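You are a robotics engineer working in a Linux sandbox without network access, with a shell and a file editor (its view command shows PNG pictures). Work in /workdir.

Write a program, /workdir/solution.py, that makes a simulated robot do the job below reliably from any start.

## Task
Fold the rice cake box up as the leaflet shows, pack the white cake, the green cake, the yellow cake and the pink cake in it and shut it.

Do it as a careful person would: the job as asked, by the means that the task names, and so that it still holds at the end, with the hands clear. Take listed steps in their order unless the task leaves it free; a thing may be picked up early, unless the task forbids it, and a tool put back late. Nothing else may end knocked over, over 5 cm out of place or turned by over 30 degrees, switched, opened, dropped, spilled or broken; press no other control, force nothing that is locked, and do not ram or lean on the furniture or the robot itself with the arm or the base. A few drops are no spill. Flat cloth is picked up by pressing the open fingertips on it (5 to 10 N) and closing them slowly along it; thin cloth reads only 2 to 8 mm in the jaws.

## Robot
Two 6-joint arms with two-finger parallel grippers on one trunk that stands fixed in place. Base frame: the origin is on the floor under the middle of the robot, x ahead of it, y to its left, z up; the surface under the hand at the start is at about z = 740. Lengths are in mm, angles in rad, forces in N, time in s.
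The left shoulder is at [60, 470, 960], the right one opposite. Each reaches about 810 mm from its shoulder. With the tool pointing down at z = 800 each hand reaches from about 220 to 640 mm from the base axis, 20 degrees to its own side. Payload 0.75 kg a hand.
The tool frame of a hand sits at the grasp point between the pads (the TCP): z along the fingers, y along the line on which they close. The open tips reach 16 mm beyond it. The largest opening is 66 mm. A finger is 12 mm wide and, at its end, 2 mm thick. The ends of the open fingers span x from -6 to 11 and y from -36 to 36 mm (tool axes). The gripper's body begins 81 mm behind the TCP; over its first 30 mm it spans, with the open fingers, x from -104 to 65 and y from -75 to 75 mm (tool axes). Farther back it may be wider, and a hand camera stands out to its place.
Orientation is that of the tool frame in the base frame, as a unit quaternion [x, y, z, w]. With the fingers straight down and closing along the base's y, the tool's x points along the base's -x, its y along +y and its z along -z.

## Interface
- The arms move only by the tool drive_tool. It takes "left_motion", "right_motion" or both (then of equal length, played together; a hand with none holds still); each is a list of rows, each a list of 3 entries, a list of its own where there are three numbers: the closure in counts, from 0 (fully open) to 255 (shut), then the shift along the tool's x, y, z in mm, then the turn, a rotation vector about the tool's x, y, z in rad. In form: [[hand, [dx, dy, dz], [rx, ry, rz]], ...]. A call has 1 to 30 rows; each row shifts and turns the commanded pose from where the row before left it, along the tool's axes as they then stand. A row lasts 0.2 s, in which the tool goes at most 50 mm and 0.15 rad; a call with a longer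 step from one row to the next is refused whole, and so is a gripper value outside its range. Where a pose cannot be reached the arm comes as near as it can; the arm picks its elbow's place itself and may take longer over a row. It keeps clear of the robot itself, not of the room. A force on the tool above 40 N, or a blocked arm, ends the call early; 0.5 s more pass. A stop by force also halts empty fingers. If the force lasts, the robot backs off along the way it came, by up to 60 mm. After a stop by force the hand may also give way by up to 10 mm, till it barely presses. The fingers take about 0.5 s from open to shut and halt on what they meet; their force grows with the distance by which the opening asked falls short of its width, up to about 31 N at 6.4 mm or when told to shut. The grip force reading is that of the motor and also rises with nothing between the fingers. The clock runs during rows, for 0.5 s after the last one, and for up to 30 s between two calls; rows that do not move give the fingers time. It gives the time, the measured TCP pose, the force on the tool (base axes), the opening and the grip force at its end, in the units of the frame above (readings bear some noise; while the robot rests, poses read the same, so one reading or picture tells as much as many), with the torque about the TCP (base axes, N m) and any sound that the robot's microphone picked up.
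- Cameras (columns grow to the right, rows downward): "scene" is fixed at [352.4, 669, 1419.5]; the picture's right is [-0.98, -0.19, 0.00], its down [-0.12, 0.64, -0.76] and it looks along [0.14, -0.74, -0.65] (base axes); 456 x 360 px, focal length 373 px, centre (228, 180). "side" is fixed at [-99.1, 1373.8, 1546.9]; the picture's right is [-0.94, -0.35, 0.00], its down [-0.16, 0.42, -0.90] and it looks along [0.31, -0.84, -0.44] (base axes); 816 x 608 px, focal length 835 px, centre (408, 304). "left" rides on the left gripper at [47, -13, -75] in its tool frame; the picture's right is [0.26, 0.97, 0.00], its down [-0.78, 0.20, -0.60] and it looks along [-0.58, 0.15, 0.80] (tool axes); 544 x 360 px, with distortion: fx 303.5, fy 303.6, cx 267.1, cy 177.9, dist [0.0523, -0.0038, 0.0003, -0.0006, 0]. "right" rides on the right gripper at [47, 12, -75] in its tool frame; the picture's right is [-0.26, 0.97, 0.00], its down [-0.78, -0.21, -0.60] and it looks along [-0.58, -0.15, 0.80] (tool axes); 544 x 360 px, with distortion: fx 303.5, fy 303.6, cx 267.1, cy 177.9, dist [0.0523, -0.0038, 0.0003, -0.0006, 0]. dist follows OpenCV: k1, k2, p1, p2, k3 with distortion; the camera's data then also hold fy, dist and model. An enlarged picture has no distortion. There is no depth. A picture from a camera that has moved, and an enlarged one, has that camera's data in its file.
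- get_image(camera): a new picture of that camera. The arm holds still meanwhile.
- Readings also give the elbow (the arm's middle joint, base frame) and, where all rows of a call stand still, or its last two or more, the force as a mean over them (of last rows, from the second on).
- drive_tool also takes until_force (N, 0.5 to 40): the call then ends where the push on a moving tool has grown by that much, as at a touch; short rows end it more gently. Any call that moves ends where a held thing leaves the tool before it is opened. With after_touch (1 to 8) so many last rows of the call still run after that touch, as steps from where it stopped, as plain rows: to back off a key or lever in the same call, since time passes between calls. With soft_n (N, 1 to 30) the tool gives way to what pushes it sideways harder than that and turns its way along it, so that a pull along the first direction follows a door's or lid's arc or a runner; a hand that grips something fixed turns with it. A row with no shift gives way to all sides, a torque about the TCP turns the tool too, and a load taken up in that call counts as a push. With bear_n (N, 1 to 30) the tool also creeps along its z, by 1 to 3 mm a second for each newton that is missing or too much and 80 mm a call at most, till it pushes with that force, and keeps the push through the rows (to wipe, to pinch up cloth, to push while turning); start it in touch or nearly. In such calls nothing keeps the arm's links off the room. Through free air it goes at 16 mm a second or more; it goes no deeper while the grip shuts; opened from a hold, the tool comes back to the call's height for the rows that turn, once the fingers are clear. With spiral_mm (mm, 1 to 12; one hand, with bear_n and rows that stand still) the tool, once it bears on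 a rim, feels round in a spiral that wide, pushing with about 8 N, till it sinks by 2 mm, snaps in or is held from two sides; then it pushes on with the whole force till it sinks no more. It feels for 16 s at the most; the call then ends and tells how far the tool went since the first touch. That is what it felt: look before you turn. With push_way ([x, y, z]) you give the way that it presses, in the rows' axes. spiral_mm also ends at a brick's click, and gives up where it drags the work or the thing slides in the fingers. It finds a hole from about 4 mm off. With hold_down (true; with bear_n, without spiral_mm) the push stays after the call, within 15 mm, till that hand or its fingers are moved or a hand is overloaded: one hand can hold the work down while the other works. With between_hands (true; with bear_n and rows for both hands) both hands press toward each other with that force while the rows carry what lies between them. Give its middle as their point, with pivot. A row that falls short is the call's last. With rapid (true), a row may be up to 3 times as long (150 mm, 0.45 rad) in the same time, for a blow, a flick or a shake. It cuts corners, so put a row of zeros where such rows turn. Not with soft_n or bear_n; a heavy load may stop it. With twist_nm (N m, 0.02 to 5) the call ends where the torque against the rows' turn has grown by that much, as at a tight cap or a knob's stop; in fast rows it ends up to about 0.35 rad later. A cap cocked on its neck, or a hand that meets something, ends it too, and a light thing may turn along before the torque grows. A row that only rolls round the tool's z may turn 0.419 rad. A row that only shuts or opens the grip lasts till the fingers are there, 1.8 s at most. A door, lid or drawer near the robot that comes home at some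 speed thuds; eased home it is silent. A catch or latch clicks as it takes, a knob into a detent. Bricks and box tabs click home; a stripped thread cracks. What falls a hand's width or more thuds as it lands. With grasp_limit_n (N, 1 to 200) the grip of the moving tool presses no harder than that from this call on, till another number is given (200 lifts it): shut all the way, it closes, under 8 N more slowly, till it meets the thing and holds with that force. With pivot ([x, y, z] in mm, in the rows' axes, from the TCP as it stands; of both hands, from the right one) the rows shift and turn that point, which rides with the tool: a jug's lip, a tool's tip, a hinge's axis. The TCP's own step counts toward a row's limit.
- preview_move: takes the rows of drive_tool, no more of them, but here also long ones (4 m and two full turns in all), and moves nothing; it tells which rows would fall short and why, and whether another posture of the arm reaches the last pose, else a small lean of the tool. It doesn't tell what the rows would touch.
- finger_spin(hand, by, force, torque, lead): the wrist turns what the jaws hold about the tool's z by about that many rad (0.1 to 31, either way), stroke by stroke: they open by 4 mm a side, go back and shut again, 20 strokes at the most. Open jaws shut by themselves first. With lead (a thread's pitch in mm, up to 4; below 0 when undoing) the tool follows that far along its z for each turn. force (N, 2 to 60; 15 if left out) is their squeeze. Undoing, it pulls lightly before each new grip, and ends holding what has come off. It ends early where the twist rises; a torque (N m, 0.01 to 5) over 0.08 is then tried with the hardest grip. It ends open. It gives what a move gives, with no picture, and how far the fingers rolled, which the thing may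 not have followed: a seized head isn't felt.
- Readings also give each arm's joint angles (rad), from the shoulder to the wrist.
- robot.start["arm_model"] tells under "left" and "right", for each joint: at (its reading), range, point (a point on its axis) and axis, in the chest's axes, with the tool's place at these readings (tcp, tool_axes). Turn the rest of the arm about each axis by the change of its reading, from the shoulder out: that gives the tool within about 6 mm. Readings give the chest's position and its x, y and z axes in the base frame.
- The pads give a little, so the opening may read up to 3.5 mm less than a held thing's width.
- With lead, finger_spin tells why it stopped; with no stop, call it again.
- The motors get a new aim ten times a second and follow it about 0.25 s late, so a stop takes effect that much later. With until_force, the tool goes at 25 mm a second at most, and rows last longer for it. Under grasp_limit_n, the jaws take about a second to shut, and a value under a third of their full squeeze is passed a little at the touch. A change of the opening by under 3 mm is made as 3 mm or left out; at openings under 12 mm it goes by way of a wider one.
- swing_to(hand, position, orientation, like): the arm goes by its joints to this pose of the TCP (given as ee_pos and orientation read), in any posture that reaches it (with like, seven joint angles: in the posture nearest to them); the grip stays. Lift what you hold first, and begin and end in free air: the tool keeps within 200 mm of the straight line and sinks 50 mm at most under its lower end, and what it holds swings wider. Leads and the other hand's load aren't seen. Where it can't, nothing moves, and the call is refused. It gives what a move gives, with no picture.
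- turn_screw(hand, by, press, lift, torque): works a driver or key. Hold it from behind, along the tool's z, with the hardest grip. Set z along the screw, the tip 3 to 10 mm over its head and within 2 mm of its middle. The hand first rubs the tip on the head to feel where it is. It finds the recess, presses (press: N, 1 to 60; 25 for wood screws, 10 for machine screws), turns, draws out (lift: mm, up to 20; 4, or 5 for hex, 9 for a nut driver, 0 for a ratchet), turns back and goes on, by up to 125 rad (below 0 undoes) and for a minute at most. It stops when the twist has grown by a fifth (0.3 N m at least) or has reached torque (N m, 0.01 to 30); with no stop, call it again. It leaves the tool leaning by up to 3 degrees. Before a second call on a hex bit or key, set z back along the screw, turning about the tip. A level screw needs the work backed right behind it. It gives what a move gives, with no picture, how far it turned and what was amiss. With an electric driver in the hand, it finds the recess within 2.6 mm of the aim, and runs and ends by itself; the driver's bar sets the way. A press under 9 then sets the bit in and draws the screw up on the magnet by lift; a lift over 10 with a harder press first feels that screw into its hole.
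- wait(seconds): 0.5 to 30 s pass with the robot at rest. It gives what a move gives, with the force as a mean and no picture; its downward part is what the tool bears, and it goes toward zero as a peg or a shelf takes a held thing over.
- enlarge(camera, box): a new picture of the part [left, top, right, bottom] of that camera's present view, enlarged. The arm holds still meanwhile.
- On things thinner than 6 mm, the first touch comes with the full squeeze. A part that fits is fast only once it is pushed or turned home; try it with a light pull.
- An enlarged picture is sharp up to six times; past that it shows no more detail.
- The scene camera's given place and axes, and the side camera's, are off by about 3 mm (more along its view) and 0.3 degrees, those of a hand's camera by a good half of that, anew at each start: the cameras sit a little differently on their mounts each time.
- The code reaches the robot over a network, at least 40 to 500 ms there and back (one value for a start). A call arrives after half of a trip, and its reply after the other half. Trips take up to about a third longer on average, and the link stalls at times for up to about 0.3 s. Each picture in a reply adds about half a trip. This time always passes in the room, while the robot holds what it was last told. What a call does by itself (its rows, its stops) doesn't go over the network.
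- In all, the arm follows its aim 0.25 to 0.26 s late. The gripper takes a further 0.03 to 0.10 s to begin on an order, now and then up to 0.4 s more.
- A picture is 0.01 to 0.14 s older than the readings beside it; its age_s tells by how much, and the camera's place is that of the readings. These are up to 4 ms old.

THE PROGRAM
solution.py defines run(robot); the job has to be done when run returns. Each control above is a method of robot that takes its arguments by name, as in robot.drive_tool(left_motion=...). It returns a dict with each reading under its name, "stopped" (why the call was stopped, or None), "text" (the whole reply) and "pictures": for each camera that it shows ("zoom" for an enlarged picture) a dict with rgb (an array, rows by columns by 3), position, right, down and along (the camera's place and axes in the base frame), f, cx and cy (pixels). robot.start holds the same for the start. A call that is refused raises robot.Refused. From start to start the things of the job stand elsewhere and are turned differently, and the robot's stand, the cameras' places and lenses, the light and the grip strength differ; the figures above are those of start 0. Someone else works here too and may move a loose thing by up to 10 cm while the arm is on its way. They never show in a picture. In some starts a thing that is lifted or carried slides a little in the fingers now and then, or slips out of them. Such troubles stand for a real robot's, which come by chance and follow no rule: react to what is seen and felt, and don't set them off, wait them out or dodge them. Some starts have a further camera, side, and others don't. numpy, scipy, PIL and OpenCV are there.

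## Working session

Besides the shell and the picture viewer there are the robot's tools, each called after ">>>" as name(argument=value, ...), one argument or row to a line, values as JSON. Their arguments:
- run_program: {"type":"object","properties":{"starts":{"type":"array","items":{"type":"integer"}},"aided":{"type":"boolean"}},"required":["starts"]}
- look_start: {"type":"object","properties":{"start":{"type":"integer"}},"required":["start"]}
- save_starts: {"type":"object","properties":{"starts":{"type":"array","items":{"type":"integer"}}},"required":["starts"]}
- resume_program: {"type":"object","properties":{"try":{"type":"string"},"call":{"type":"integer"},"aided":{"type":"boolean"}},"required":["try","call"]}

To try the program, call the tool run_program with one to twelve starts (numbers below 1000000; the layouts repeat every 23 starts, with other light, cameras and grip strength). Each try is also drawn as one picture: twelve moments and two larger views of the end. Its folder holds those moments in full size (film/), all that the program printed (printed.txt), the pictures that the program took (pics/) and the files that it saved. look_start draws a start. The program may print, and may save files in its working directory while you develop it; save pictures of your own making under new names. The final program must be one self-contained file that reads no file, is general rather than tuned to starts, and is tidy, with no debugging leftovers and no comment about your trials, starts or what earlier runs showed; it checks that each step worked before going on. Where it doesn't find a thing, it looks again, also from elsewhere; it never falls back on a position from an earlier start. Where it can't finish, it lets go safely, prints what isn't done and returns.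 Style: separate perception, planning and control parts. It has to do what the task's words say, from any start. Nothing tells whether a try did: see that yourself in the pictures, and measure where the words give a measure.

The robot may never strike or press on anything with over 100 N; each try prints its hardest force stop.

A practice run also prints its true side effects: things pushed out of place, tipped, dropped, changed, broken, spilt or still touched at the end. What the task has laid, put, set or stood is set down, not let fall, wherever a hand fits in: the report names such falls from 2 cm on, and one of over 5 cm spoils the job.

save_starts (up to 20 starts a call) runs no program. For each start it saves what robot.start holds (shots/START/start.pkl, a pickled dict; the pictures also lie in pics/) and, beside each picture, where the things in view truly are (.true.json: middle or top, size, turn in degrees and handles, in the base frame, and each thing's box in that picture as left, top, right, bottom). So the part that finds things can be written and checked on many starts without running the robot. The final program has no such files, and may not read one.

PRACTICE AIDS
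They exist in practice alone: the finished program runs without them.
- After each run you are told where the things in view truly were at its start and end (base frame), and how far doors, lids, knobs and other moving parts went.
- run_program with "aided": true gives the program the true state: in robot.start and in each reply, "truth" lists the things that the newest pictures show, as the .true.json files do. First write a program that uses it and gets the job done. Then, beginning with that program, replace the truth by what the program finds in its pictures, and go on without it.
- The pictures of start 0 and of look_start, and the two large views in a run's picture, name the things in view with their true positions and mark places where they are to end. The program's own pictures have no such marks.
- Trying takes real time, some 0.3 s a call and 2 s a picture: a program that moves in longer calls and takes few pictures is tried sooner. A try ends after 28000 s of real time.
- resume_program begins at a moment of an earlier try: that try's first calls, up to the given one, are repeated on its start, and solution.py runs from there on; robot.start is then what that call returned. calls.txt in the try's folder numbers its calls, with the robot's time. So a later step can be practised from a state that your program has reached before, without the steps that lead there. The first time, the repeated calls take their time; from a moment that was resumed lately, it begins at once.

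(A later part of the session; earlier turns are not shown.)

```bash
cd /workdir; ls; ls src dev; wc -l src/* dev/*.py
```

```text
dev
pics
runs
shots
solution.py
src
start0
dev:
__pycache__
base.py
boxm.py
cal1.py
cal2.py
core.py
dry.py
fric.py
kin.py
l.sh
last.sh
mont.py
old_sol050.py
steps.py
top.py

src:
p1_model.py
p2_perception.py
   314 src/p1_model.py
   464 src/p2_perception.py
    67 dev/base.py
   132 dev/boxm.py
    36 dev/cal1.py
    32 dev/cal2.py
   307 dev/core.py
    23 dev/dry.py
    23 dev/fric.py
    29 dev/kin.py
    16 dev/mont.py
    13 dev/old_sol050.py
   461 dev/steps.py
    15 dev/top.py
  1932 total
```

```bash
cd /workdir; cat src/p1_model.py
```

```text
"""Folds the rice cake box, packs the four cakes into it and shuts the lid.

Lengths are in mm, forces in N and angles in degrees, except joint angles, which are in rad.
The box frame has u towards the lid, v to the left of that and z up from the table.

Parts: models of the box and the arms, perception, planning, control, and the job itself.
"""
import itertools
import re
from collections import namedtuple

import cv2
import numpy as np
from scipy import ndimage
from scipy.spatial.transform import Rotation

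TABLE = 740.0
HANDS = ("left", "right")
CAKES = ("white", "green", "yellow", "pink")
CAKE_SIZE = (49.0, 49.0, 30.0)
BOARD_THICKNESS = 12.0


class Failure(Exception):
    """A step that cannot be done."""


# ======================================================================================
# Geometry
# ======================================================================================

U, V, UP = np.eye(3)


def vec(*x):
    return np.array(x, float)


def unit(v):
    return v / (np.linalg.norm(v, axis=-1, keepdims=True) + 1e-12)


def dot(a, b):
    return np.sum(a * b, axis=-1)


def sind(a):
    return np.sin(np.radians(a))


def cosd(a):
    return np.cos(np.radians(a))


def rotation(rotvec):
    return cv2.Rodrigues(np.asarray(rotvec, float))[0]


def rotvec_of(R):
    return Rotation.from_matrix(R).as_rotvec()


def turn(axis, degrees):
    return rotation(axis * np.radians(degrees))


def axes(z, y):
    """The rotation with this z axis and a y axis as near to y as may be."""
    z = unit(z)
    y = unit(y - z * (y @ z))
    return np.column_stack([np.cross(y, z), y, z])


def frame(R, origin):
    T = np.eye(4)
    T[:3, :3], T[:3, 3] = R, origin
    return T


def inverse(T):
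    return frame(T[:3, :3].T, -T[:3, :3].T @ T[:3, 3])


def apply(T, points):
    return np.asarray(points, float) @ T[:3, :3].T + T[:3, 3]


def apply_each(frames, points):
    return np.einsum("nij,nj->ni", frames[:, :3, :3], points) + frames[:, :3, 3]


def about(R, centre):
    return frame(R, centre - R @ centre)


def nudge(x):
    """The motion given by a shift and a rotation vector."""
    return frame(rotation(x[3:]), x[:3])


def twists(R, centre):
    """Twists of unit shifts along, and unit turns about, the axes R through centre."""
    return np.block([[R.T, np.zeros((3, 3))], [np.cross(centre, R.T), R.T]])


def on_table(x, y, heading):
    """The frame, or an array of frames, of a thing that lies on the table."""
    T = np.zeros(np.shape(x) + (4, 4))
    T[..., 0, 0] = T[..., 1, 1] = cosd(heading)
    T[..., 1, 0], T[..., 0, 1] = sind(heading), -sind(heading)
    T[..., 0, 3], T[..., 1, 3], T[..., 2, 3] = x, y, TABLE
    T[..., 2, 2] = T[..., 3, 3] = 1
    return T


def place_of(T):
    """x, y and heading of a frame."""
    return vec(T[0, 3], T[1, 3], np.degrees(np.arctan2(T[1, 0], T[0, 0])))


# ======================================================================================
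# Model of the box: rigid panels on hinges
# ======================================================================================

CARD = 3.0
Panel = namedtuple("Panel", "parent pivot axis outline creases")
Edges = namedtuple("Edges", "panel parent point along outward")
Silhouette = namedtuple("Silhouette", "panel local point along across on_table")


def box_panels():
    panels = {}

    def add(name, parent, pivot, axis, outline, creases):
        panels[name] = Panel(parent, vec(*pivot, CARD / 2), vec(*axis, 0), np.array(outline, float), creases)

    def both_ways(half):
        return half + [(u, -v) for u, v in reversed(half)]

    add("base", None, (0, 0), (1, 0), both_ways([(-81.8, 86.5), (81.5, 86.5)]), (0, 1, 2, 3))
    add("front", "base", (-81.8, 0), (0, 1), both_ways([(-130.8, 88), (-81.8, 88)]), (1, 3))
    add("top", "front", (-130.8, 0), (0, 1), both_ways([(-137.9, 84.5), (-130.8, 84.5)]), (1, 3))
    add("inner", "top", (-137.9, 0), (0, 1), both_ways(
        [(-184.5, 29.5), (-187.5, 31.5), (-187.5, 64), (-184.5, 66), (-184.5, 81.5), (-137.9, 84.5)]), (5,))
    add("back", "base", (81.5, 0), (0, -1), both_ways([(81.5, 87), (130.7, 87)]), (1, 3))
    add("lid", "back", (130.7, 0), (0, -1), both_ways([(130.7, 82.4), (283.5, 82.4)]), (0, 1, 2, 3))
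    add("flap", "lid", (283.5, 0), (0, -1), both_ways([(283.5, 77.2), (324.3, 66)]), (3,))
    side = [(-78.2, 86.5), (-78.2, 135.8), (78.2, 135.8), (78.2, 86.5)]
    front_ear = [(-78.2, 89.7), (-138.2, 89.7), (-138.2, 123.8), (-118, 134), (-78.2, 134)]
    back_ear = [(78.2, 89.7), (134.5, 89.7), (134.5, 124), (114.7, 134), (78.2, 134)]
    wing = [(137.3, 82), (139, 90), (144, 98.5), (153, 106.5), (166, 115), (182, 123.6), (260.5, 123.6), (276.5, 82)]
    for sign, word in ((1, "left"), (-1, "right")):
        mirror, wall = vec(1, sign), word + " side"
        add(wall, "base", (0, sign * 86.5), (sign, 0), side * mirror, (0, 2, 3))
        add(word + " front ear", wall, (-78.2, 0), (0, 1), front_ear * mirror, (4,))
        add(word + " back ear", wall, (78.2, 0), (0, -1), back_ear * mirror, (4,))
        add(word + " wing", "lid", (0, sign * 82), (sign, 0), wing * mirror, (7,))
    return panels


PANELS = box_panels()
NAMES = list(PANELS)
HINGES = NAMES[1:]


def edge_samples(spacing=5.0):
    """Points along the cut edges (parent -1) and along each panel's own crease."""
    rows = []
    for index, panel in enumerate(PANELS.values()):
        starts, ends = panel.outline, np.roll(panel.outline, -1, axis=0)
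        winding = np.sign(np.sum(starts[:, 0] * ends[:, 1] - starts[:, 1] * ends[:, 0]))
        for i, (a, b) in enumerate(zip(starts, ends)):
            length, along = np.linalg.norm(b - a), vec(*unit(b - a), 0)
            off_hinge = np.linalg.norm(np.cross(vec(*(a + b) / 2, CARD / 2) - panel.pivot, panel.axis))
            crease = i in panel.creases
            if length < 6 or (crease and (panel.parent is None or off_hinge > 0.1)):
                continue
            count = max(1, int(length / spacing))
            for j in range(count):
                point = vec(*a, CARD / 2) + along * (1.5 + (length - 3) * (j + 0.5) / count)
                parent = NAMES.index(panel.parent) if crease else -1
                rows.append((index, parent, point, along, winding * np.cross(along, UP)))
    return Edges(*map(np.array, zip(*rows)))


def hangs_on(name, hinge):
    return name == hinge or (name != "base" and hangs_on(PANELS[name].parent, hinge))


EDGES = edge_samples()
MOVED_BY = np.array([[hangs_on(name, hinge) for hinge in HINGES] for name in NAMES], float)


def panel_frames(base, angles):
    """The frame of every panel, in the order of NAMES."""
    frames = {"base": base}
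    for name in HINGES:
        panel = PANELS[name]
        frames[name] = frames[panel.parent] @ about(turn(panel.axis, angles.get(name, 0.0)), panel.pivot)
    return np.array(list(frames.values()))


def edge_points(frames):
    return apply_each(frames[EDGES.panel], EDGES.point)


def in_polygon(polygon, points):
    a, b = polygon, np.roll(polygon, -1, axis=0)
    x, y = points[:, :1], points[:, 1:2]
    rise = np.where(np.abs(b[:, 1] - a[:, 1]) < 1e-9, 1e-9, b[:, 1] - a[:, 1])
    crossings = ((a[:, 1] > y) != (b[:, 1] > y)) & (x < a[:, 0] + (y - a[:, 1]) * (b[:, 0] - a[:, 0]) / rise)
    return crossings.sum(axis=1) % 2 == 1


def first_hit(frames, eye, points, own):
    """Where each ray from the eye first meets a panel other than its own; 1 is at the point."""
    nearest = np.full(len(points), np.inf)
    for index, panel in enumerate(PANELS.values()):
        to_panel = inverse(frames[index])
        start = apply(to_panel, eye)
        rays = apply(to_panel, points) - start
        t = (CARD / 2 - start[2]) / np.where(np.abs(rays[:, 2]) < 1e-9, 1e-9, rays[:, 2])
        hit = (t > 0) & (own != index) & in_polygon(panel.outline, start[:2] + t[:, None] * rays[:, :2])
        nearest[hit] = np.minimum(nearest[hit], t[hit])
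    return nearest


def silhouette(eye, frames):
    """The edge samples that stand out against the table or against a panel well behind them."""
    R = frames[EDGES.panel, :3, :3]
    point = edge_points(frames)
    along, outward = (np.einsum("nij,nj->ni", R, d) for d in (EDGES.along, EDGES.outward))
    distance = np.linalg.norm(eye - point, axis=1)
    across = unit(np.cross(along, eye - point))
    across *= np.sign(dot(across, outward))[:, None]
    into_parent = np.einsum("nij,nj->ni", frames[EDGES.parent, :3, :3], EDGES.outward)
    cut = EDGES.parent < 0
    folded_away = (dot(into_parent, across) < -0.15) & (dot(outward, across) > 0.15)
    corner = R[:, :, 2] * np.sign(dot(R[:, :, 2], across))[:, None]
    shift = CARD / 2 * np.where(cut[:, None], corner, across)
    point = point + shift
    inside, beside, beyond = (first_hit(frames, eye, point + across * d, EDGES.panel) for d in (-1, 2.5, 6))
    keep = (cut | folded_away) & ((inside - 1) * distance > -5) & ((beside - 1) * distance > 8)
    local = EDGES.point + np.einsum("nji,nj->ni", R, shift)
    free = np.isinf(beside) & np.isinf(beyond)
    return Silhouette(*(a[keep] for a in (EDGES.panel, local, point, along, across, free)))


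# ======================================================================================
# Model of the arms
# ======================================================================================

JOINTS = [0, 1, 3, 4, 5, 6]
TIP = vec(0, 0, 16)
OPEN = 66.0
STAND_LOW, STAND_HIGH = vec(-400, -600, 793), vec(180, 600, 833)
HAND_BALLS = np.array([
    (0, 38, -8, 12), (0, -38, -8, 12), (3, 44, -50, 22), (3, -44, -50, 22), (3, 57, -97, 21), (3, -57, -97, 21),
    (3, 22, -97, 24), (3, -22, -97, 24), (45, 0, -76, 22), (-78, 0, -122, 30), (-6, 0, -145, 34), (0, 0, -200, 36),
], float)


def wrap(angle):
    return (angle + np.pi) % (2 * np.pi) - np.pi


class Arm:
    """Kinematics of one arm: a waist, two links and a spherical wrist."""

    def __init__(self, model, chest):
        self.limits = np.array(model["range"])[JOINTS]
        self.points = np.array(model["point"])[JOINTS] + chest
        self.axes = unit(np.array(model["axis"])[JOINTS])
        self.tool = frame(Rotation.from_matrix(np.array(model["tool_axes"]).T).as_matrix(), model["tcp"] + chest)
        self.tool, self.points, self.axes = self.chain(-np.array(model["at"])[JOINTS])
        self.shoulder, self.sense = self.points[1], np.sign(self.axes[0, 2])
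        upper = self.points[2] - self.shoulder
        self.upper, self.crank = np.linalg.norm(upper), np.arctan2(upper[0], upper[2])
        self.fore = np.linalg.norm(self.points[4] - self.points[2])
        self.hand = np.linalg.norm(self.tool[:3, 3] - self.points[4])

    def chain(self, q):
        """The tool frame, and a point on and the direction of every joint axis."""
        T, points, directions = np.eye(4), [], []
        for point, axis, angle in zip(self.points, self.axes, q):
            points.append(apply(T, point))
            directions.append(T[:3, :3] @ axis)
            T = T @ about(rotation(axis * angle), point)
        return T @ self.tool, np.array(points), np.array(directions)

    def forward(self, q):
        return self.chain(q)[0]

    def solve(self, tcp, R, bend):
        """Joint angles for any array of poses, with the wrist bent one way (+1) or the other (-1).

        Also gives the reach to spare and the middle of the forearm.
        """
        wrist = tcp - R[..., 2] * self.hand - self.shoulder
        distance = np.linalg.norm(wrist, axis=-1)
        waist = np.arctan2(wrist[..., 1], wrist[..., 0])
        line = np.arccos(wrist[..., 2] / distance)
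        excess = self.upper ** 2 - self.fore ** 2
        upper = line - np.arccos(np.clip((distance ** 2 + excess) / (2 * self.upper * distance), -1, 1))
        fore = line + np.arccos(np.clip((distance ** 2 - excess) / (2 * self.fore * distance), -1, 1))
        y = np.stack([-np.sin(waist), np.cos(waist), np.zeros_like(waist)], axis=-1)
        z = np.stack([np.cos(waist) * np.sin(fore), np.sin(waist) * np.sin(fore), np.cos(fore)], axis=-1)
        M = np.stack([np.cross(y, z), y, z], axis=-2) @ R
        roll = np.arctan2(bend * M[..., 1, 2], bend * M[..., 0, 2])
        pitch = bend * np.arccos(np.clip(M[..., 2, 2], -1, 1))
        twist = np.arctan2(bend * M[..., 2, 1], -bend * M[..., 2, 0])
        lift = upper - self.crank
        q = np.stack([self.sense * waist, lift, fore - lift, self.sense * roll, pitch, self.sense * twist], axis=-1)
        return q, self.upper + self.fore - distance, self.shoulder + wrist - z * self.fore / 3
```

```bash
cd /workdir; cat src/p2_perception.py
```

```text
# ======================================================================================
# Perception
# ======================================================================================

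LIT = 3.9
Fit = namedtuple("Fit", "state covariance agree seen")
Match = namedtuple("Match", "panel local normal target reach noise weight")
Cake = namedtuple("Cake", "x y yaw floor score")


class Picture:
    """A camera picture as redness, blueness and brightness, all on a log scale."""

    def __init__(self, name, data, q=None):
        self.name, self.q = name, q
        self.focal = vec(data["f"], data.get("fy", data["f"]))
        self.centre = vec(data["cx"], data["cy"]) - 0.5
        self.distortion = data.get("dist", np.zeros(5))
        R = np.column_stack([data["right"], data["down"], data["along"]])
        self.nominal = self.pose = frame(Rotation.from_matrix(R).as_matrix(), data["position"])
        rgb = cv2.GaussianBlur(data["rgb"].astype("f4"), (0, 0), 0.7) + 12
        self.colour = np.log(np.dstack([rgb[..., 0] / rgb[..., 1], rgb[..., 2] / rgb[..., 1], rgb.mean(axis=2)]))
        self.size = vec(*rgb.shape[1::-1])

    @property
    def eye(self):
        return self.pose[:3, 3]

    def project(self, points):
        """Pixels of the points; those behind or far beside the lens land outside the picture."""
        p = (points - self.eye) @ self.pose[:3, :3]
        depth = np.maximum(p[..., 2], 1e-3)
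        x, y = np.clip(p[..., 0] / depth, -3, 3), np.clip(p[..., 1] / depth, -3, 3)
        r2 = np.minimum(x * x + y * y, 4)
        k1, k2, p1, p2, _ = self.distortion
        gain = 1 + k1 * r2 + k2 * r2 * r2
        return self.centre + self.focal * np.stack([x * gain + 2 * p1 * x * y + p2 * (r2 + 2 * x * x),
                                                    y * gain + p1 * (r2 + 2 * y * y) + 2 * p2 * x * y], axis=-1)

    def covers(self, pixels, border=4):
        return np.all((pixels > border) & (pixels < self.size - 1 - border), axis=-1)

    def shadow(self, points, z):
        """Where the rays through the points meet the level z."""
        rays = points - self.eye
        return (self.eye + rays * ((z - self.eye[2]) / np.minimum(rays[:, 2], -1e-3))[:, None])[:, :2]

    def from_above(self, image, centre, half, step, z):
        """The image laid onto the level z, on a grid of 2 * half + 1 cells indexed by x and y."""
        x, y = np.meshgrid(*(c + step * np.arange(-half, half + 1) for c in centre[:2]), indexing="ij")
        return sample(image, self.project(np.dstack([x, y, np.full(x.shape, z)])))


def sample(image, pixels):
    """The image at a two-dimensional array of pixels, zero outside it."""
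    return cv2.remap(image.astype("f4", copy=False), pixels.astype("f4"), None, cv2.INTER_LINEAR)


def block(start, size=6):
    return slice(start, start + size)


class Tracker:
    """Kalman filter over the box's pose, its hinge angles and the errors of the cameras and arms.

    It is fed with the box's edges as the pictures show them. Each arm has errors in its joint
    readings, its camera mount and its foot, and a small one that changes with the posture.
    """

    BOX, ANGLES = block(0), block(6, 14)
    FIXED = {"scene": block(20), "side": block(26)}
    OFFSET, MOUNT, FOOT, LOCAL = ({"left": block(32 + i), "right": block(56 + i)} for i in (0, 6, 12, 18))
    LOCAL_SPREAD = vec(1.2, 1.2, 1.2, 0.005, 0.005, 0.005)

    def __init__(self, arms):
        self.arms, self.postures = arms, {}
        self.state, spread = np.zeros(80), np.full(80, 0.002)
        spread[self.BOX] = 30, 30, 0.2, 0.001, 0.001, 0.2
        for part in self.FIXED.values():
            spread[part] = 3, 3, 4, 0.005, 0.005, 0.005
        for hand in HANDS:
            spread[self.OFFSET[hand]] = 0.02, 0.015, 0.02, 0.05, 0.04, 0.05
            spread[self.MOUNT[hand]] = 1.3, 1.3, 1.3, 0.003, 0.003, 0.003
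            spread[self.FOOT[hand]] = 2, 2, 2, 0.004, 0.004, 0.002
            spread[self.LOCAL[hand]] = self.LOCAL_SPREAD
        self.covariance = np.diag(spread ** 2)

    @property
    def box(self):
        x = self.state
        return frame(rotation([x[3], x[4], 0]) @ rotation([0, 0, x[5]]), x[:3] + TABLE * UP)

    @property
    def angles(self):
        return dict(zip(HINGES, np.degrees(self.state[self.ANGLES])))

    @property
    def frames(self):
        return panel_frames(self.box, self.angles)

    def assume(self, index, value, spread):
        self.covariance[index, :] = self.covariance[:, index] = 0
        self.state[index], self.covariance[index, index] = value, spread ** 2

    def assume_place(self, place, mm, degrees):
        self.assume(0, place[0], mm)
        self.assume(1, place[1], mm)
        self.assume(5, np.radians(place[2]), np.radians(degrees))

    def assume_angle(self, name, angle, spread):
        self.assume(self.ANGLES.start + HINGES.index(name), np.radians(angle), np.radians(spread))

    def loosen(self, mm, degrees):
        for index, spread in ((0, mm), (1, mm), (5, np.radians(degrees))):
            self.covariance[index, index] += spread ** 2

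    def note_posture(self, hand, q):
        """Forgets the arm's posture-bound error as far as the posture has changed."""
        moved = np.linalg.norm((q - self.postures.get(hand, q)) * vec(1.5, 1.5, 1.5, 0.7, 0.7, 0.7))
        kept, part = np.exp(-moved / 0.7), self.LOCAL[hand]
        self.state[part] *= kept
        self.covariance[part, :] *= kept
        self.covariance[:, part] *= kept
        self.covariance[part, part] += np.diag(self.LOCAL_SPREAD ** 2 * (1 - kept ** 2))
        self.postures[hand] = q

    def foot(self, hand):
        x = self.state[self.FOOT[hand]]
        return frame(np.eye(3), x[:3]) @ about(rotation(x[3:]), self.arms[hand].shoulder)

    def tool(self, hand, q):
        """Where the tool truly is at these joint readings."""
        offset, local = self.state[self.OFFSET[hand]], self.state[self.LOCAL[hand]]
        return self.foot(hand) @ self.arms[hand].forward(q + offset) @ nudge(local)

    def readings(self, hand, tool, bend):
        """The joint readings at which the tool truly is there, or None if it is out of reach."""
        arm = self.arms[hand]
        T = inverse(self.foot(hand)) @ tool @ inverse(nudge(self.state[self.LOCAL[hand]]))
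        q, spare, _ = arm.solve(T[:3, 3], T[:3, :3], bend)
        q = wrap(q - self.state[self.OFFSET[hand]])
        return q if spare > 0 and np.all((q > arm.limits[:, 0]) & (q < arm.limits[:, 1])) else None

    def place(self, picture):
        """Corrects the picture's camera pose; gives the camera's twist for each state entry."""
        moves, name = np.zeros((len(self.state), 6)), picture.name
        if name in self.FIXED:
            lens = self.FIXED[name]
            picture.pose = picture.nominal @ nudge(self.state[lens])
        else:
            arm, lens, tool = self.arms[name], self.MOUNT[name], self.tool(name, picture.q)
            picture.pose = tool @ inverse(arm.forward(picture.q)) @ picture.nominal @ nudge(self.state[lens])
            _, points, directions = arm.chain(picture.q + self.state[self.OFFSET[name]])
            moves[self.OFFSET[name]] = np.hstack([np.cross(points, directions), directions])
            moves[self.FOOT[name]] = twists(np.eye(3), arm.shoulder)
            moves[self.LOCAL[name]] = twists(tool[:3, :3], tool[:3, 3])
        moves[lens] = twists(picture.pose[:3, :3], picture.eye)
        return moves

    def jacobian(self, picture, frames, panel, points, normal):
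        """The points' pixels, and how far each state entry moves them along the normals."""
        moves = -self.place(picture)
        moves[self.BOX] = twists(np.eye(3), frames[0, :3, 3])
        for row, (T, name) in enumerate(zip(frames[1:], HINGES), self.ANGLES.start):
            axis = T[:3, :3] @ PANELS[name].axis
            moves[row] = np.r_[np.cross(apply(T, PANELS[name].pivot), axis), axis]
        pixels = picture.project(points)
        slope = np.stack([dot(picture.project(points + 0.1 * d) - pixels, normal) / 0.1 for d in np.eye(3)], axis=1)
        J = np.hstack([slope, np.cross(points, slope)]) @ moves.T
        J[:, self.ANGLES] *= MOVED_BY[panel]
        return pixels, J

    def match(self, picture, frames, limit):
        """Looks for each expected edge across itself; gives the finds and how many could be seen."""
        self.place(picture)
        edges = silhouette(picture.eye, frames)
        pixels = picture.project(edges.point)
        tangent = picture.project(edges.point + edges.along) - pixels
        scale = picture.focal[0] / np.maximum((edges.point - picture.eye) @ picture.pose[:3, 2], 1)
        usable = picture.covers(pixels) & (np.linalg.norm(tangent, axis=1) > 0.25 * scale)
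        if usable.sum() < 5:
            return None, 0
        edges = Silhouette(*(a[usable] for a in edges))
        pixels, tangent, scale = pixels[usable], unit(tangent[usable]), scale[usable]
        normal = tangent[:, ::-1] * vec(-1, 1)
        normal *= np.sign(dot(normal, picture.project(edges.point + edges.across) - pixels))[:, None]
        J = self.jacobian(picture, frames, edges.panel, edges.point, normal)[1]
        reach = np.clip(3 * np.sqrt(dot(J @ self.covariance, J)) + 1.5, 2.5, limit)
        offset, strength, lit = strongest_edges(picture, pixels, tangent, normal, reach, edges.on_table)
        noise = np.hypot(0.5, np.where(edges.on_table, 0.3, 1.2) * scale)
        weight = np.where(edges.on_table, 1, 0.5 if limit < 15 else 0.1)
        found = (edges.panel, edges.local, normal, pixels + normal * offset[:, None], reach, noise, weight)
        return Match(*(a[strength > 1] for a in found)), float(weight[lit].sum())

    def fit(self, pictures, rounds=7):
        """The update that these pictures would give; the filter itself is left as it was."""
        prior, prior_weight = self.state.copy(), np.linalg.inv(self.covariance)
        for limit in np.maximum(2.5, 50 * 0.55 ** np.arange(rounds)):
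            frames = self.frames
            matches, seen = zip(*(self.match(picture, frames, limit) for picture in pictures))
            for iteration in range(3):
                weight, pull, agree = prior_weight.copy(), prior_weight @ (self.state - prior), 0.0
                frames = self.frames
                for picture, m in zip(pictures, matches):
                    if m is None or len(m.panel) < 5:
                        continue
                    points = apply_each(frames[m.panel], m.local)
                    pixels, J = self.jacobian(picture, frames, m.panel, points, m.normal)
                    miss = dot(pixels - m.target, m.normal)
                    spread = np.maximum(m.noise, m.reach / 4 * 0.65 ** iteration)
                    trust = 0.5 * m.weight / (1 + (miss / spread) ** 2) ** 2 / spread ** 2
                    weight += (J.T * trust) @ J
                    pull += (J.T * trust) @ miss
                    agree += m.weight[np.abs(miss) < 1.5 * m.noise].sum()
                self.state = self.state - np.linalg.solve(weight, pull)
        covariance = np.linalg.inv(weight)
        state, self.state = self.state, prior
        return Fit(state, (covariance + covariance.T) / 2, agree, sum(seen))

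    def update(self, pictures, guesses=({},)):
        """Takes in the pictures if the box is where it is expected.

        Each guess maps hinges to an angle and its spread; the one that fits best is taken.
        """
        state, covariance, fits = self.state, self.covariance, []
        for guess in guesses:
            self.state, self.covariance = state.copy(), covariance.copy()
            for name, (angle, spread) in guess.items():
                self.assume_angle(name, angle, spread)
            fits.append(self.fit(pictures))
        best = max(fits, key=lambda fit: fit.agree - 0.4 * fit.seen)
        good = best.agree >= max(25, 0.45 * best.seen)
        self.state, self.covariance = best[:2] if good else (state, covariance)
        for picture in pictures:
            self.place(picture)
        return good


def strongest_edges(picture, pixels, tangent, normal, reach, on_table):
    """Offset and strength of the best edge along each normal, and whether the place is lit.

    Card is redder than the table; against other card only its brightness differs.
    """
    width = 3 if reach.max() > 6 else 2
    offsets = np.arange(-np.ceil(reach.max()) - width, np.ceil(reach.max()) + width + 0.1)
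    lines = pixels[:, None] + normal[:, None] * offsets[None, :, None]
    profile = sum(sample(picture.colour, lines + tangent[:, None] * side) for side in (-2, 0, 2)) / 3
    sums = np.cumsum(np.pad(profile, ((0, 0), (1, 0), (0, 0))), axis=1)
    at = np.arange(width, len(offsets) - width)
    offsets = offsets[at]
    inner, outer = (sums[:, at] - sums[:, at - width]) / width, (sums[:, at + width + 1] - sums[:, at + 1]) / width
    lit = (inner[..., 2] > LIT) & (outer[..., 2] > LIT) & picture.covers(lines[:, at], width)
    step = inner - outer
    strength = lit * np.where(on_table[:, None], step[..., 0] / 0.05, np.abs(step[..., 2]) / 0.08)
    nearness = (1 - 0.35 * np.abs(offsets) / reach[:, None]) * (np.abs(offsets) <= reach[:, None])
    best, rows = np.argmax(np.minimum(strength, 3 + 0.1 * strength) * nearness, axis=1), np.arange(len(pixels))
    for _ in range(3):
        best = np.clip(best, 1, len(offsets) - 2)
        before, here, after = (strength[rows, best + i] for i in (-1, 0, 1))
        peak = offsets[best] + np.clip(0.5 * (after - before) / np.maximum(2 * here - before - after, 1e-6), -1, 1)
        best = best + np.argmax([before, here + 1e-6, after], axis=0) - 1
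    return peak, here, lit[:, len(offsets) // 2]


def search_box(pictures, angles, centre, reach, headings, step=4.0):
    """The place within reach of centre where the box's outline best fits the pictures."""
    size, cells = int(350 / step), int(reach / step)
    slopes = []
    for picture in pictures:
        colour = picture.from_above(picture.colour, centre, size + cells, step, TABLE)
        lit = ndimage.binary_erosion(colour[..., 2] > LIT, iterations=2)
        slope = -np.dstack(np.gradient(cv2.GaussianBlur(colour[..., 0], (0, 0), 0.8))) * lit[..., None]
        slope /= np.maximum(np.linalg.norm(slope, axis=2, keepdims=True), 0.03)
        slopes.append(cv2.GaussianBlur(slope.astype("f4"), (0, 0), 0.8))
    finds = []
    for heading in headings:
        frames, score = panel_frames(on_table(*centre[:2], heading), angles), 0
        for picture, slope in zip(pictures, slopes):
            edges = silhouette(picture.eye, frames)
            at, ahead, out = (picture.shadow(edges.point + d, TABLE) for d in (0, edges.along, edges.across))
            normal = unit(ahead - at)[:, ::-1] * vec(-1, 1)
            normal *= np.sign(dot(normal, out - at))[:, None]
            cell = np.round((at - centre[:2]) / step).astype(int) + size
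            keep = edges.on_table & np.all((cell >= 0) & (cell <= 2 * size), axis=1)
            template = np.zeros((2 * size + 1, 2 * size + 1, 2), "f4")
            np.add.at(template, tuple(cell[keep].T), normal[keep])
            score = score + cv2.matchTemplate(slope, template, cv2.TM_CCORR)
        cell = vec(*np.unravel_index(score.argmax(), score.shape))
        finds.append((score.max(), *(centre[:2] + (cell - cells) * step), heading))
    return vec(*max(finds)[1:])


def table_colour(picture, frames):
    """The colour of the table round the box, or None where too little of it shows."""
    edges = silhouette(picture.eye, frames)
    pixels = picture.project((edges.point + 15 * edges.across)[edges.on_table])
    pixels = pixels[picture.covers(pixels)].astype(int)
    colours = picture.colour[pixels[:, 1], pixels[:, 0]]
    colours = colours[colours[:, 2] > LIT + 0.4]
    return np.median(colours, axis=0) if len(colours) >= 50 else None


def bare_table(picture, table, frames):
    """The pixels that show the table, or the flat blank on it."""
    red, blue, light = np.moveaxis(cv2.GaussianBlur(picture.colour, (0, 0), 1.0) - table, 2, 0)
    mask = ((np.abs(red) < 0.04) & (np.abs(blue) < 0.055) & (light > -0.6) & (light < 0.3)).astype("u1")
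    mask = cv2.morphologyEx(mask, cv2.MORPH_OPEN, np.ones((5, 5), "u1"))
    return cv2.morphologyEx(mask, cv2.MORPH_CLOSE, np.ones((3, 3), "u1"))


def cake_evidence(picture, table, name):
    """+1 where a pixel has the cake's colour, -1 where it has not, 0 where it is too dark to tell."""
    red, blue, _ = np.moveaxis(picture.colour - table, 2, 0)
    member = {
        "white": (blue > 0.025) & (red > 0.0) & (red < 0.19) & (red < 0.06 + 2 * blue),
        "green": (blue < -0.13) & (red < 0.07),
        "yellow": (red > 0.09) & (blue < -0.06 - 1.3 * red),
        "pink": (red > 0.21) & (blue > 0.05) & (red < 0.25 + 2.2 * blue),
    }[name]
    lit = picture.colour[..., 2] > (LIT + 0.4 if name == "white" else LIT)
    return np.where(member, 1.0, -1.0) * lit


def cake_template(picture, centre, yaw, top, step, size):
    """A cake's outline as the camera sees it at the level of its top: +1 within, -1 round it."""
    radius = 4.0
    corners = np.array(list(itertools.product((-0.5, 0.5), (-0.5, 0.5), (-1, 0))))
    corners = corners * (vec(*CAKE_SIZE) - 2 * radius) - radius * UP
    points = picture.shadow(corners @ turn(UP, yaw).T + vec(*centre[:2], top), top)
    hull = cv2.convexHull(np.round(((points - centre[:2]) / step + size)[:, ::-1] * 16).clip(-1e5, 1e5).astype("i4"))
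    outside = cv2.fillConvexPoly(np.ones((2 * size + 1, 2 * size + 1), "u1"), hull, 0, shift=4)
    depth = radius - (cv2.distanceTransform(outside, cv2.DIST_L2, 5) + 0.5 * outside) * step
    within, around = depth > 0, (depth <= 0) & (depth > -12)
    return (within / within.sum() - around / max(around.sum(), 1)).astype("f4") / 2


def search_cake(views, name, centre, floor, reach, step, yaws):
    """The cake's best place near centre in views of (picture, table colour); its score is 1 at most."""
    size, cells, top = int(80 / step), int(reach / step), floor + CAKE_SIZE[2]
    maps = [picture.from_above(cake_evidence(picture, table, name), centre, size + cells, step, top)
            for picture, table in views]
    finds = []
    for yaw in yaws:
        scores = np.array([
            cv2.matchTemplate(evidence, cake_template(picture, centre, yaw, top, step, size), cv2.TM_CCORR)
            for (picture, _), evidence in zip(views, maps)])
        cell = np.unravel_index(scores.sum(axis=0).argmax(), scores.shape[1:])
        each = scores[:, cell[0], cell[1]]
        finds.append((each.sum(), Cake(*(centre[:2] + (vec(*cell) - cells) * step), yaw, floor, each.max())))
    return max(finds)[1]


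class Room:
    """The obstacles on the table: whatever no picture shows to be clear, and the robot's stand."""

    CORNER, CELL, SHAPE = vec(0, -700, TABLE), 10.0, (95, 140, 40)
    EDGE = 210.0

    def __init__(self):
        self.cells = self.CORNER + self.CELL * np.moveaxis(np.indices(self.SHAPE, "f4"), 0, -1)
        self.heights = np.zeros(self.SHAPE[:2])
        self.measure([])

    def carve(self, views, frames, cakes):
        """Finds the height of every place from views of (picture, table colour) of the flat blank."""
        levels = self.cells[:, :, ::2]
        clear = np.zeros(levels.shape[:3], bool)
        for picture, table in views:
            pixels = picture.project(levels).reshape(len(levels), -1, 2)
            clear |= (sample(bare_table(picture, table, frames), pixels) > 0.9).reshape(clear.shape)
        heights = np.where(clear.any(axis=2), clear.argmax(axis=2), levels.shape[2]) * 2 * self.CELL
        ground = self.cells[:, :, 0]
        from_blank = apply(inverse(frames[0]), ground.reshape(-1, 3))
        blank = sum(in_polygon(panel.outline, from_blank) for panel in PANELS.values()).reshape(heights.shape)
        heights[ndimage.binary_dilation(blank) | (ground[..., 0] < self.EDGE)] = 0
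        heights *= ndimage.binary_opening(heights > 0, np.ones((3, 3)))
        board = np.linalg.norm(ground[..., :2] - np.mean([cake[:2] for cake in cakes], axis=0), axis=2) < 185
        self.heights = np.where(board, np.minimum(heights, BOARD_THICKNESS + 8), heights)
        self.measure(cakes)

    def measure(self, cakes):
        """Works out the distance from every cell to the nearest obstacle."""
        solid = self.cells[..., 2] < TABLE + self.heights[..., None]
        solid |= np.all((self.cells >= STAND_LOW - 4) & (self.cells <= STAND_HIGH), axis=-1)
        for cake in cakes:
            near = np.linalg.norm(self.cells[..., :2] - cake[:2], axis=-1) < 32
            solid |= near & (self.cells[..., 2] < cake.floor + CAKE_SIZE[2])
        self.distance = ndimage.distance_transform_edt(~solid, sampling=self.CELL).astype("f4")

    def clearance(self, points):
        cells = np.moveaxis((points - self.CORNER) / self.CELL, -1, 0)
        return ndimage.map_coordinates(self.distance, cells, order=1, mode="nearest") - 2

    def raised(self, x, y):
        return self.heights[tuple(np.round((vec(x, y) - self.CORNER[:2]) / self.CELL).astype(int))] > 0


class Eyes:
    """Takes pictures and finds the box and the cakes in them."""

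    def __init__(self, link, tracker):
        self.link, self.tracker = link, tracker
        start = link.reading["pictures"]
        self.fixed = {name: Picture(name, start[name]) for name in Tracker.FIXED if name in start}
        self.mounts = {hand: inverse(tracker.arms[hand].forward(link.joints(hand))) @ Picture(hand, start[hand]).pose
                       for hand in HANDS}
        self.table = {}

    def picture(self, name, centre=None, half=300.0):
        """A new picture; a fixed camera's is enlarged round centre, if that is given."""
        if name in self.fixed and centre is not None:
            whole = self.fixed[name]
            depth = max((centre - whole.eye) @ whole.pose[:3, 2], 1)
            extent = whole.size * min(0.5, whole.focal[0] * half / depth / whole.size[0])
            middle = np.clip(whole.project(centre), extent, whole.size - extent)
            box = [int(round(v)) for v in (*(middle - extent), *(middle + extent))]
            picture = Picture(name, self.link.call("enlarge", camera=name, box=box)["pictures"]["zoom"])
        else:
            picture = Picture(name, self.link.call("get_image", camera=name)["pictures"][name])
        if name in HANDS:
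            picture.q = self.link.joints(name)
            self.tracker.note_posture(name, picture.q)
        self.tracker.place(picture)
        return picture

    def pictures(self, names, half=300.0):
        centre = edge_points(self.tracker.frames).mean(axis=0)
        return [self.picture(name, centre, half) for name in names]

    def track(self, pictures, guesses=({},)):
        """Follows the box into these pictures; tells whether it was found."""
        if not self.tracker.update(pictures, guesses):
            return False
        for picture in pictures:
            colour = table_colour(picture, self.tracker.frames)
            if colour is not None:
                self.table.setdefault(picture.name, []).append(colour)
        return True

    def search(self, pictures, centre, reach, headings, guesses=({},)):
        """Finds the box anew; tells whether it was found."""
        before = place_of(self.tracker.box)
        angles = {**self.tracker.angles, **{name: angle for name, (angle, _) in guesses[0].items()}}
        self.tracker.assume_place(search_box(pictures, angles, centre, reach, headings), 6, 2)
        found = self.track(pictures, guesses)
        if not found:
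            self.tracker.assume_place(before, 10, 4)
        return found

    def views(self, pictures):
        """The pictures whose camera's table colour is known, each with that colour."""
        for picture in pictures:
            self.tracker.place(picture)
        return [(p, np.median(self.table[p.name], axis=0)) for p in pictures if p.name in self.table]

    def find_cake(self, name, pictures, centre, reach, floor_at):
        """The cake within reach of centre, or None; floor_at(x, y) tells what it would lie on."""
        views, centre = self.views(pictures), vec(*centre[:2])
        cake = search_cake(views, name, centre, floor_at(*centre), reach, 3.0, (0, 30, 60))
        for reach, step, yaws in ((24, 2.0, np.arange(-45, 45, 9)), (6, 1.0, np.arange(-9, 10, 3))):
            cake = search_cake(views, name, vec(*cake[:2]), floor_at(*cake[:2]), reach, step, cake.yaw + yaws)
        return cake if cake.score > 0.5 else None
```

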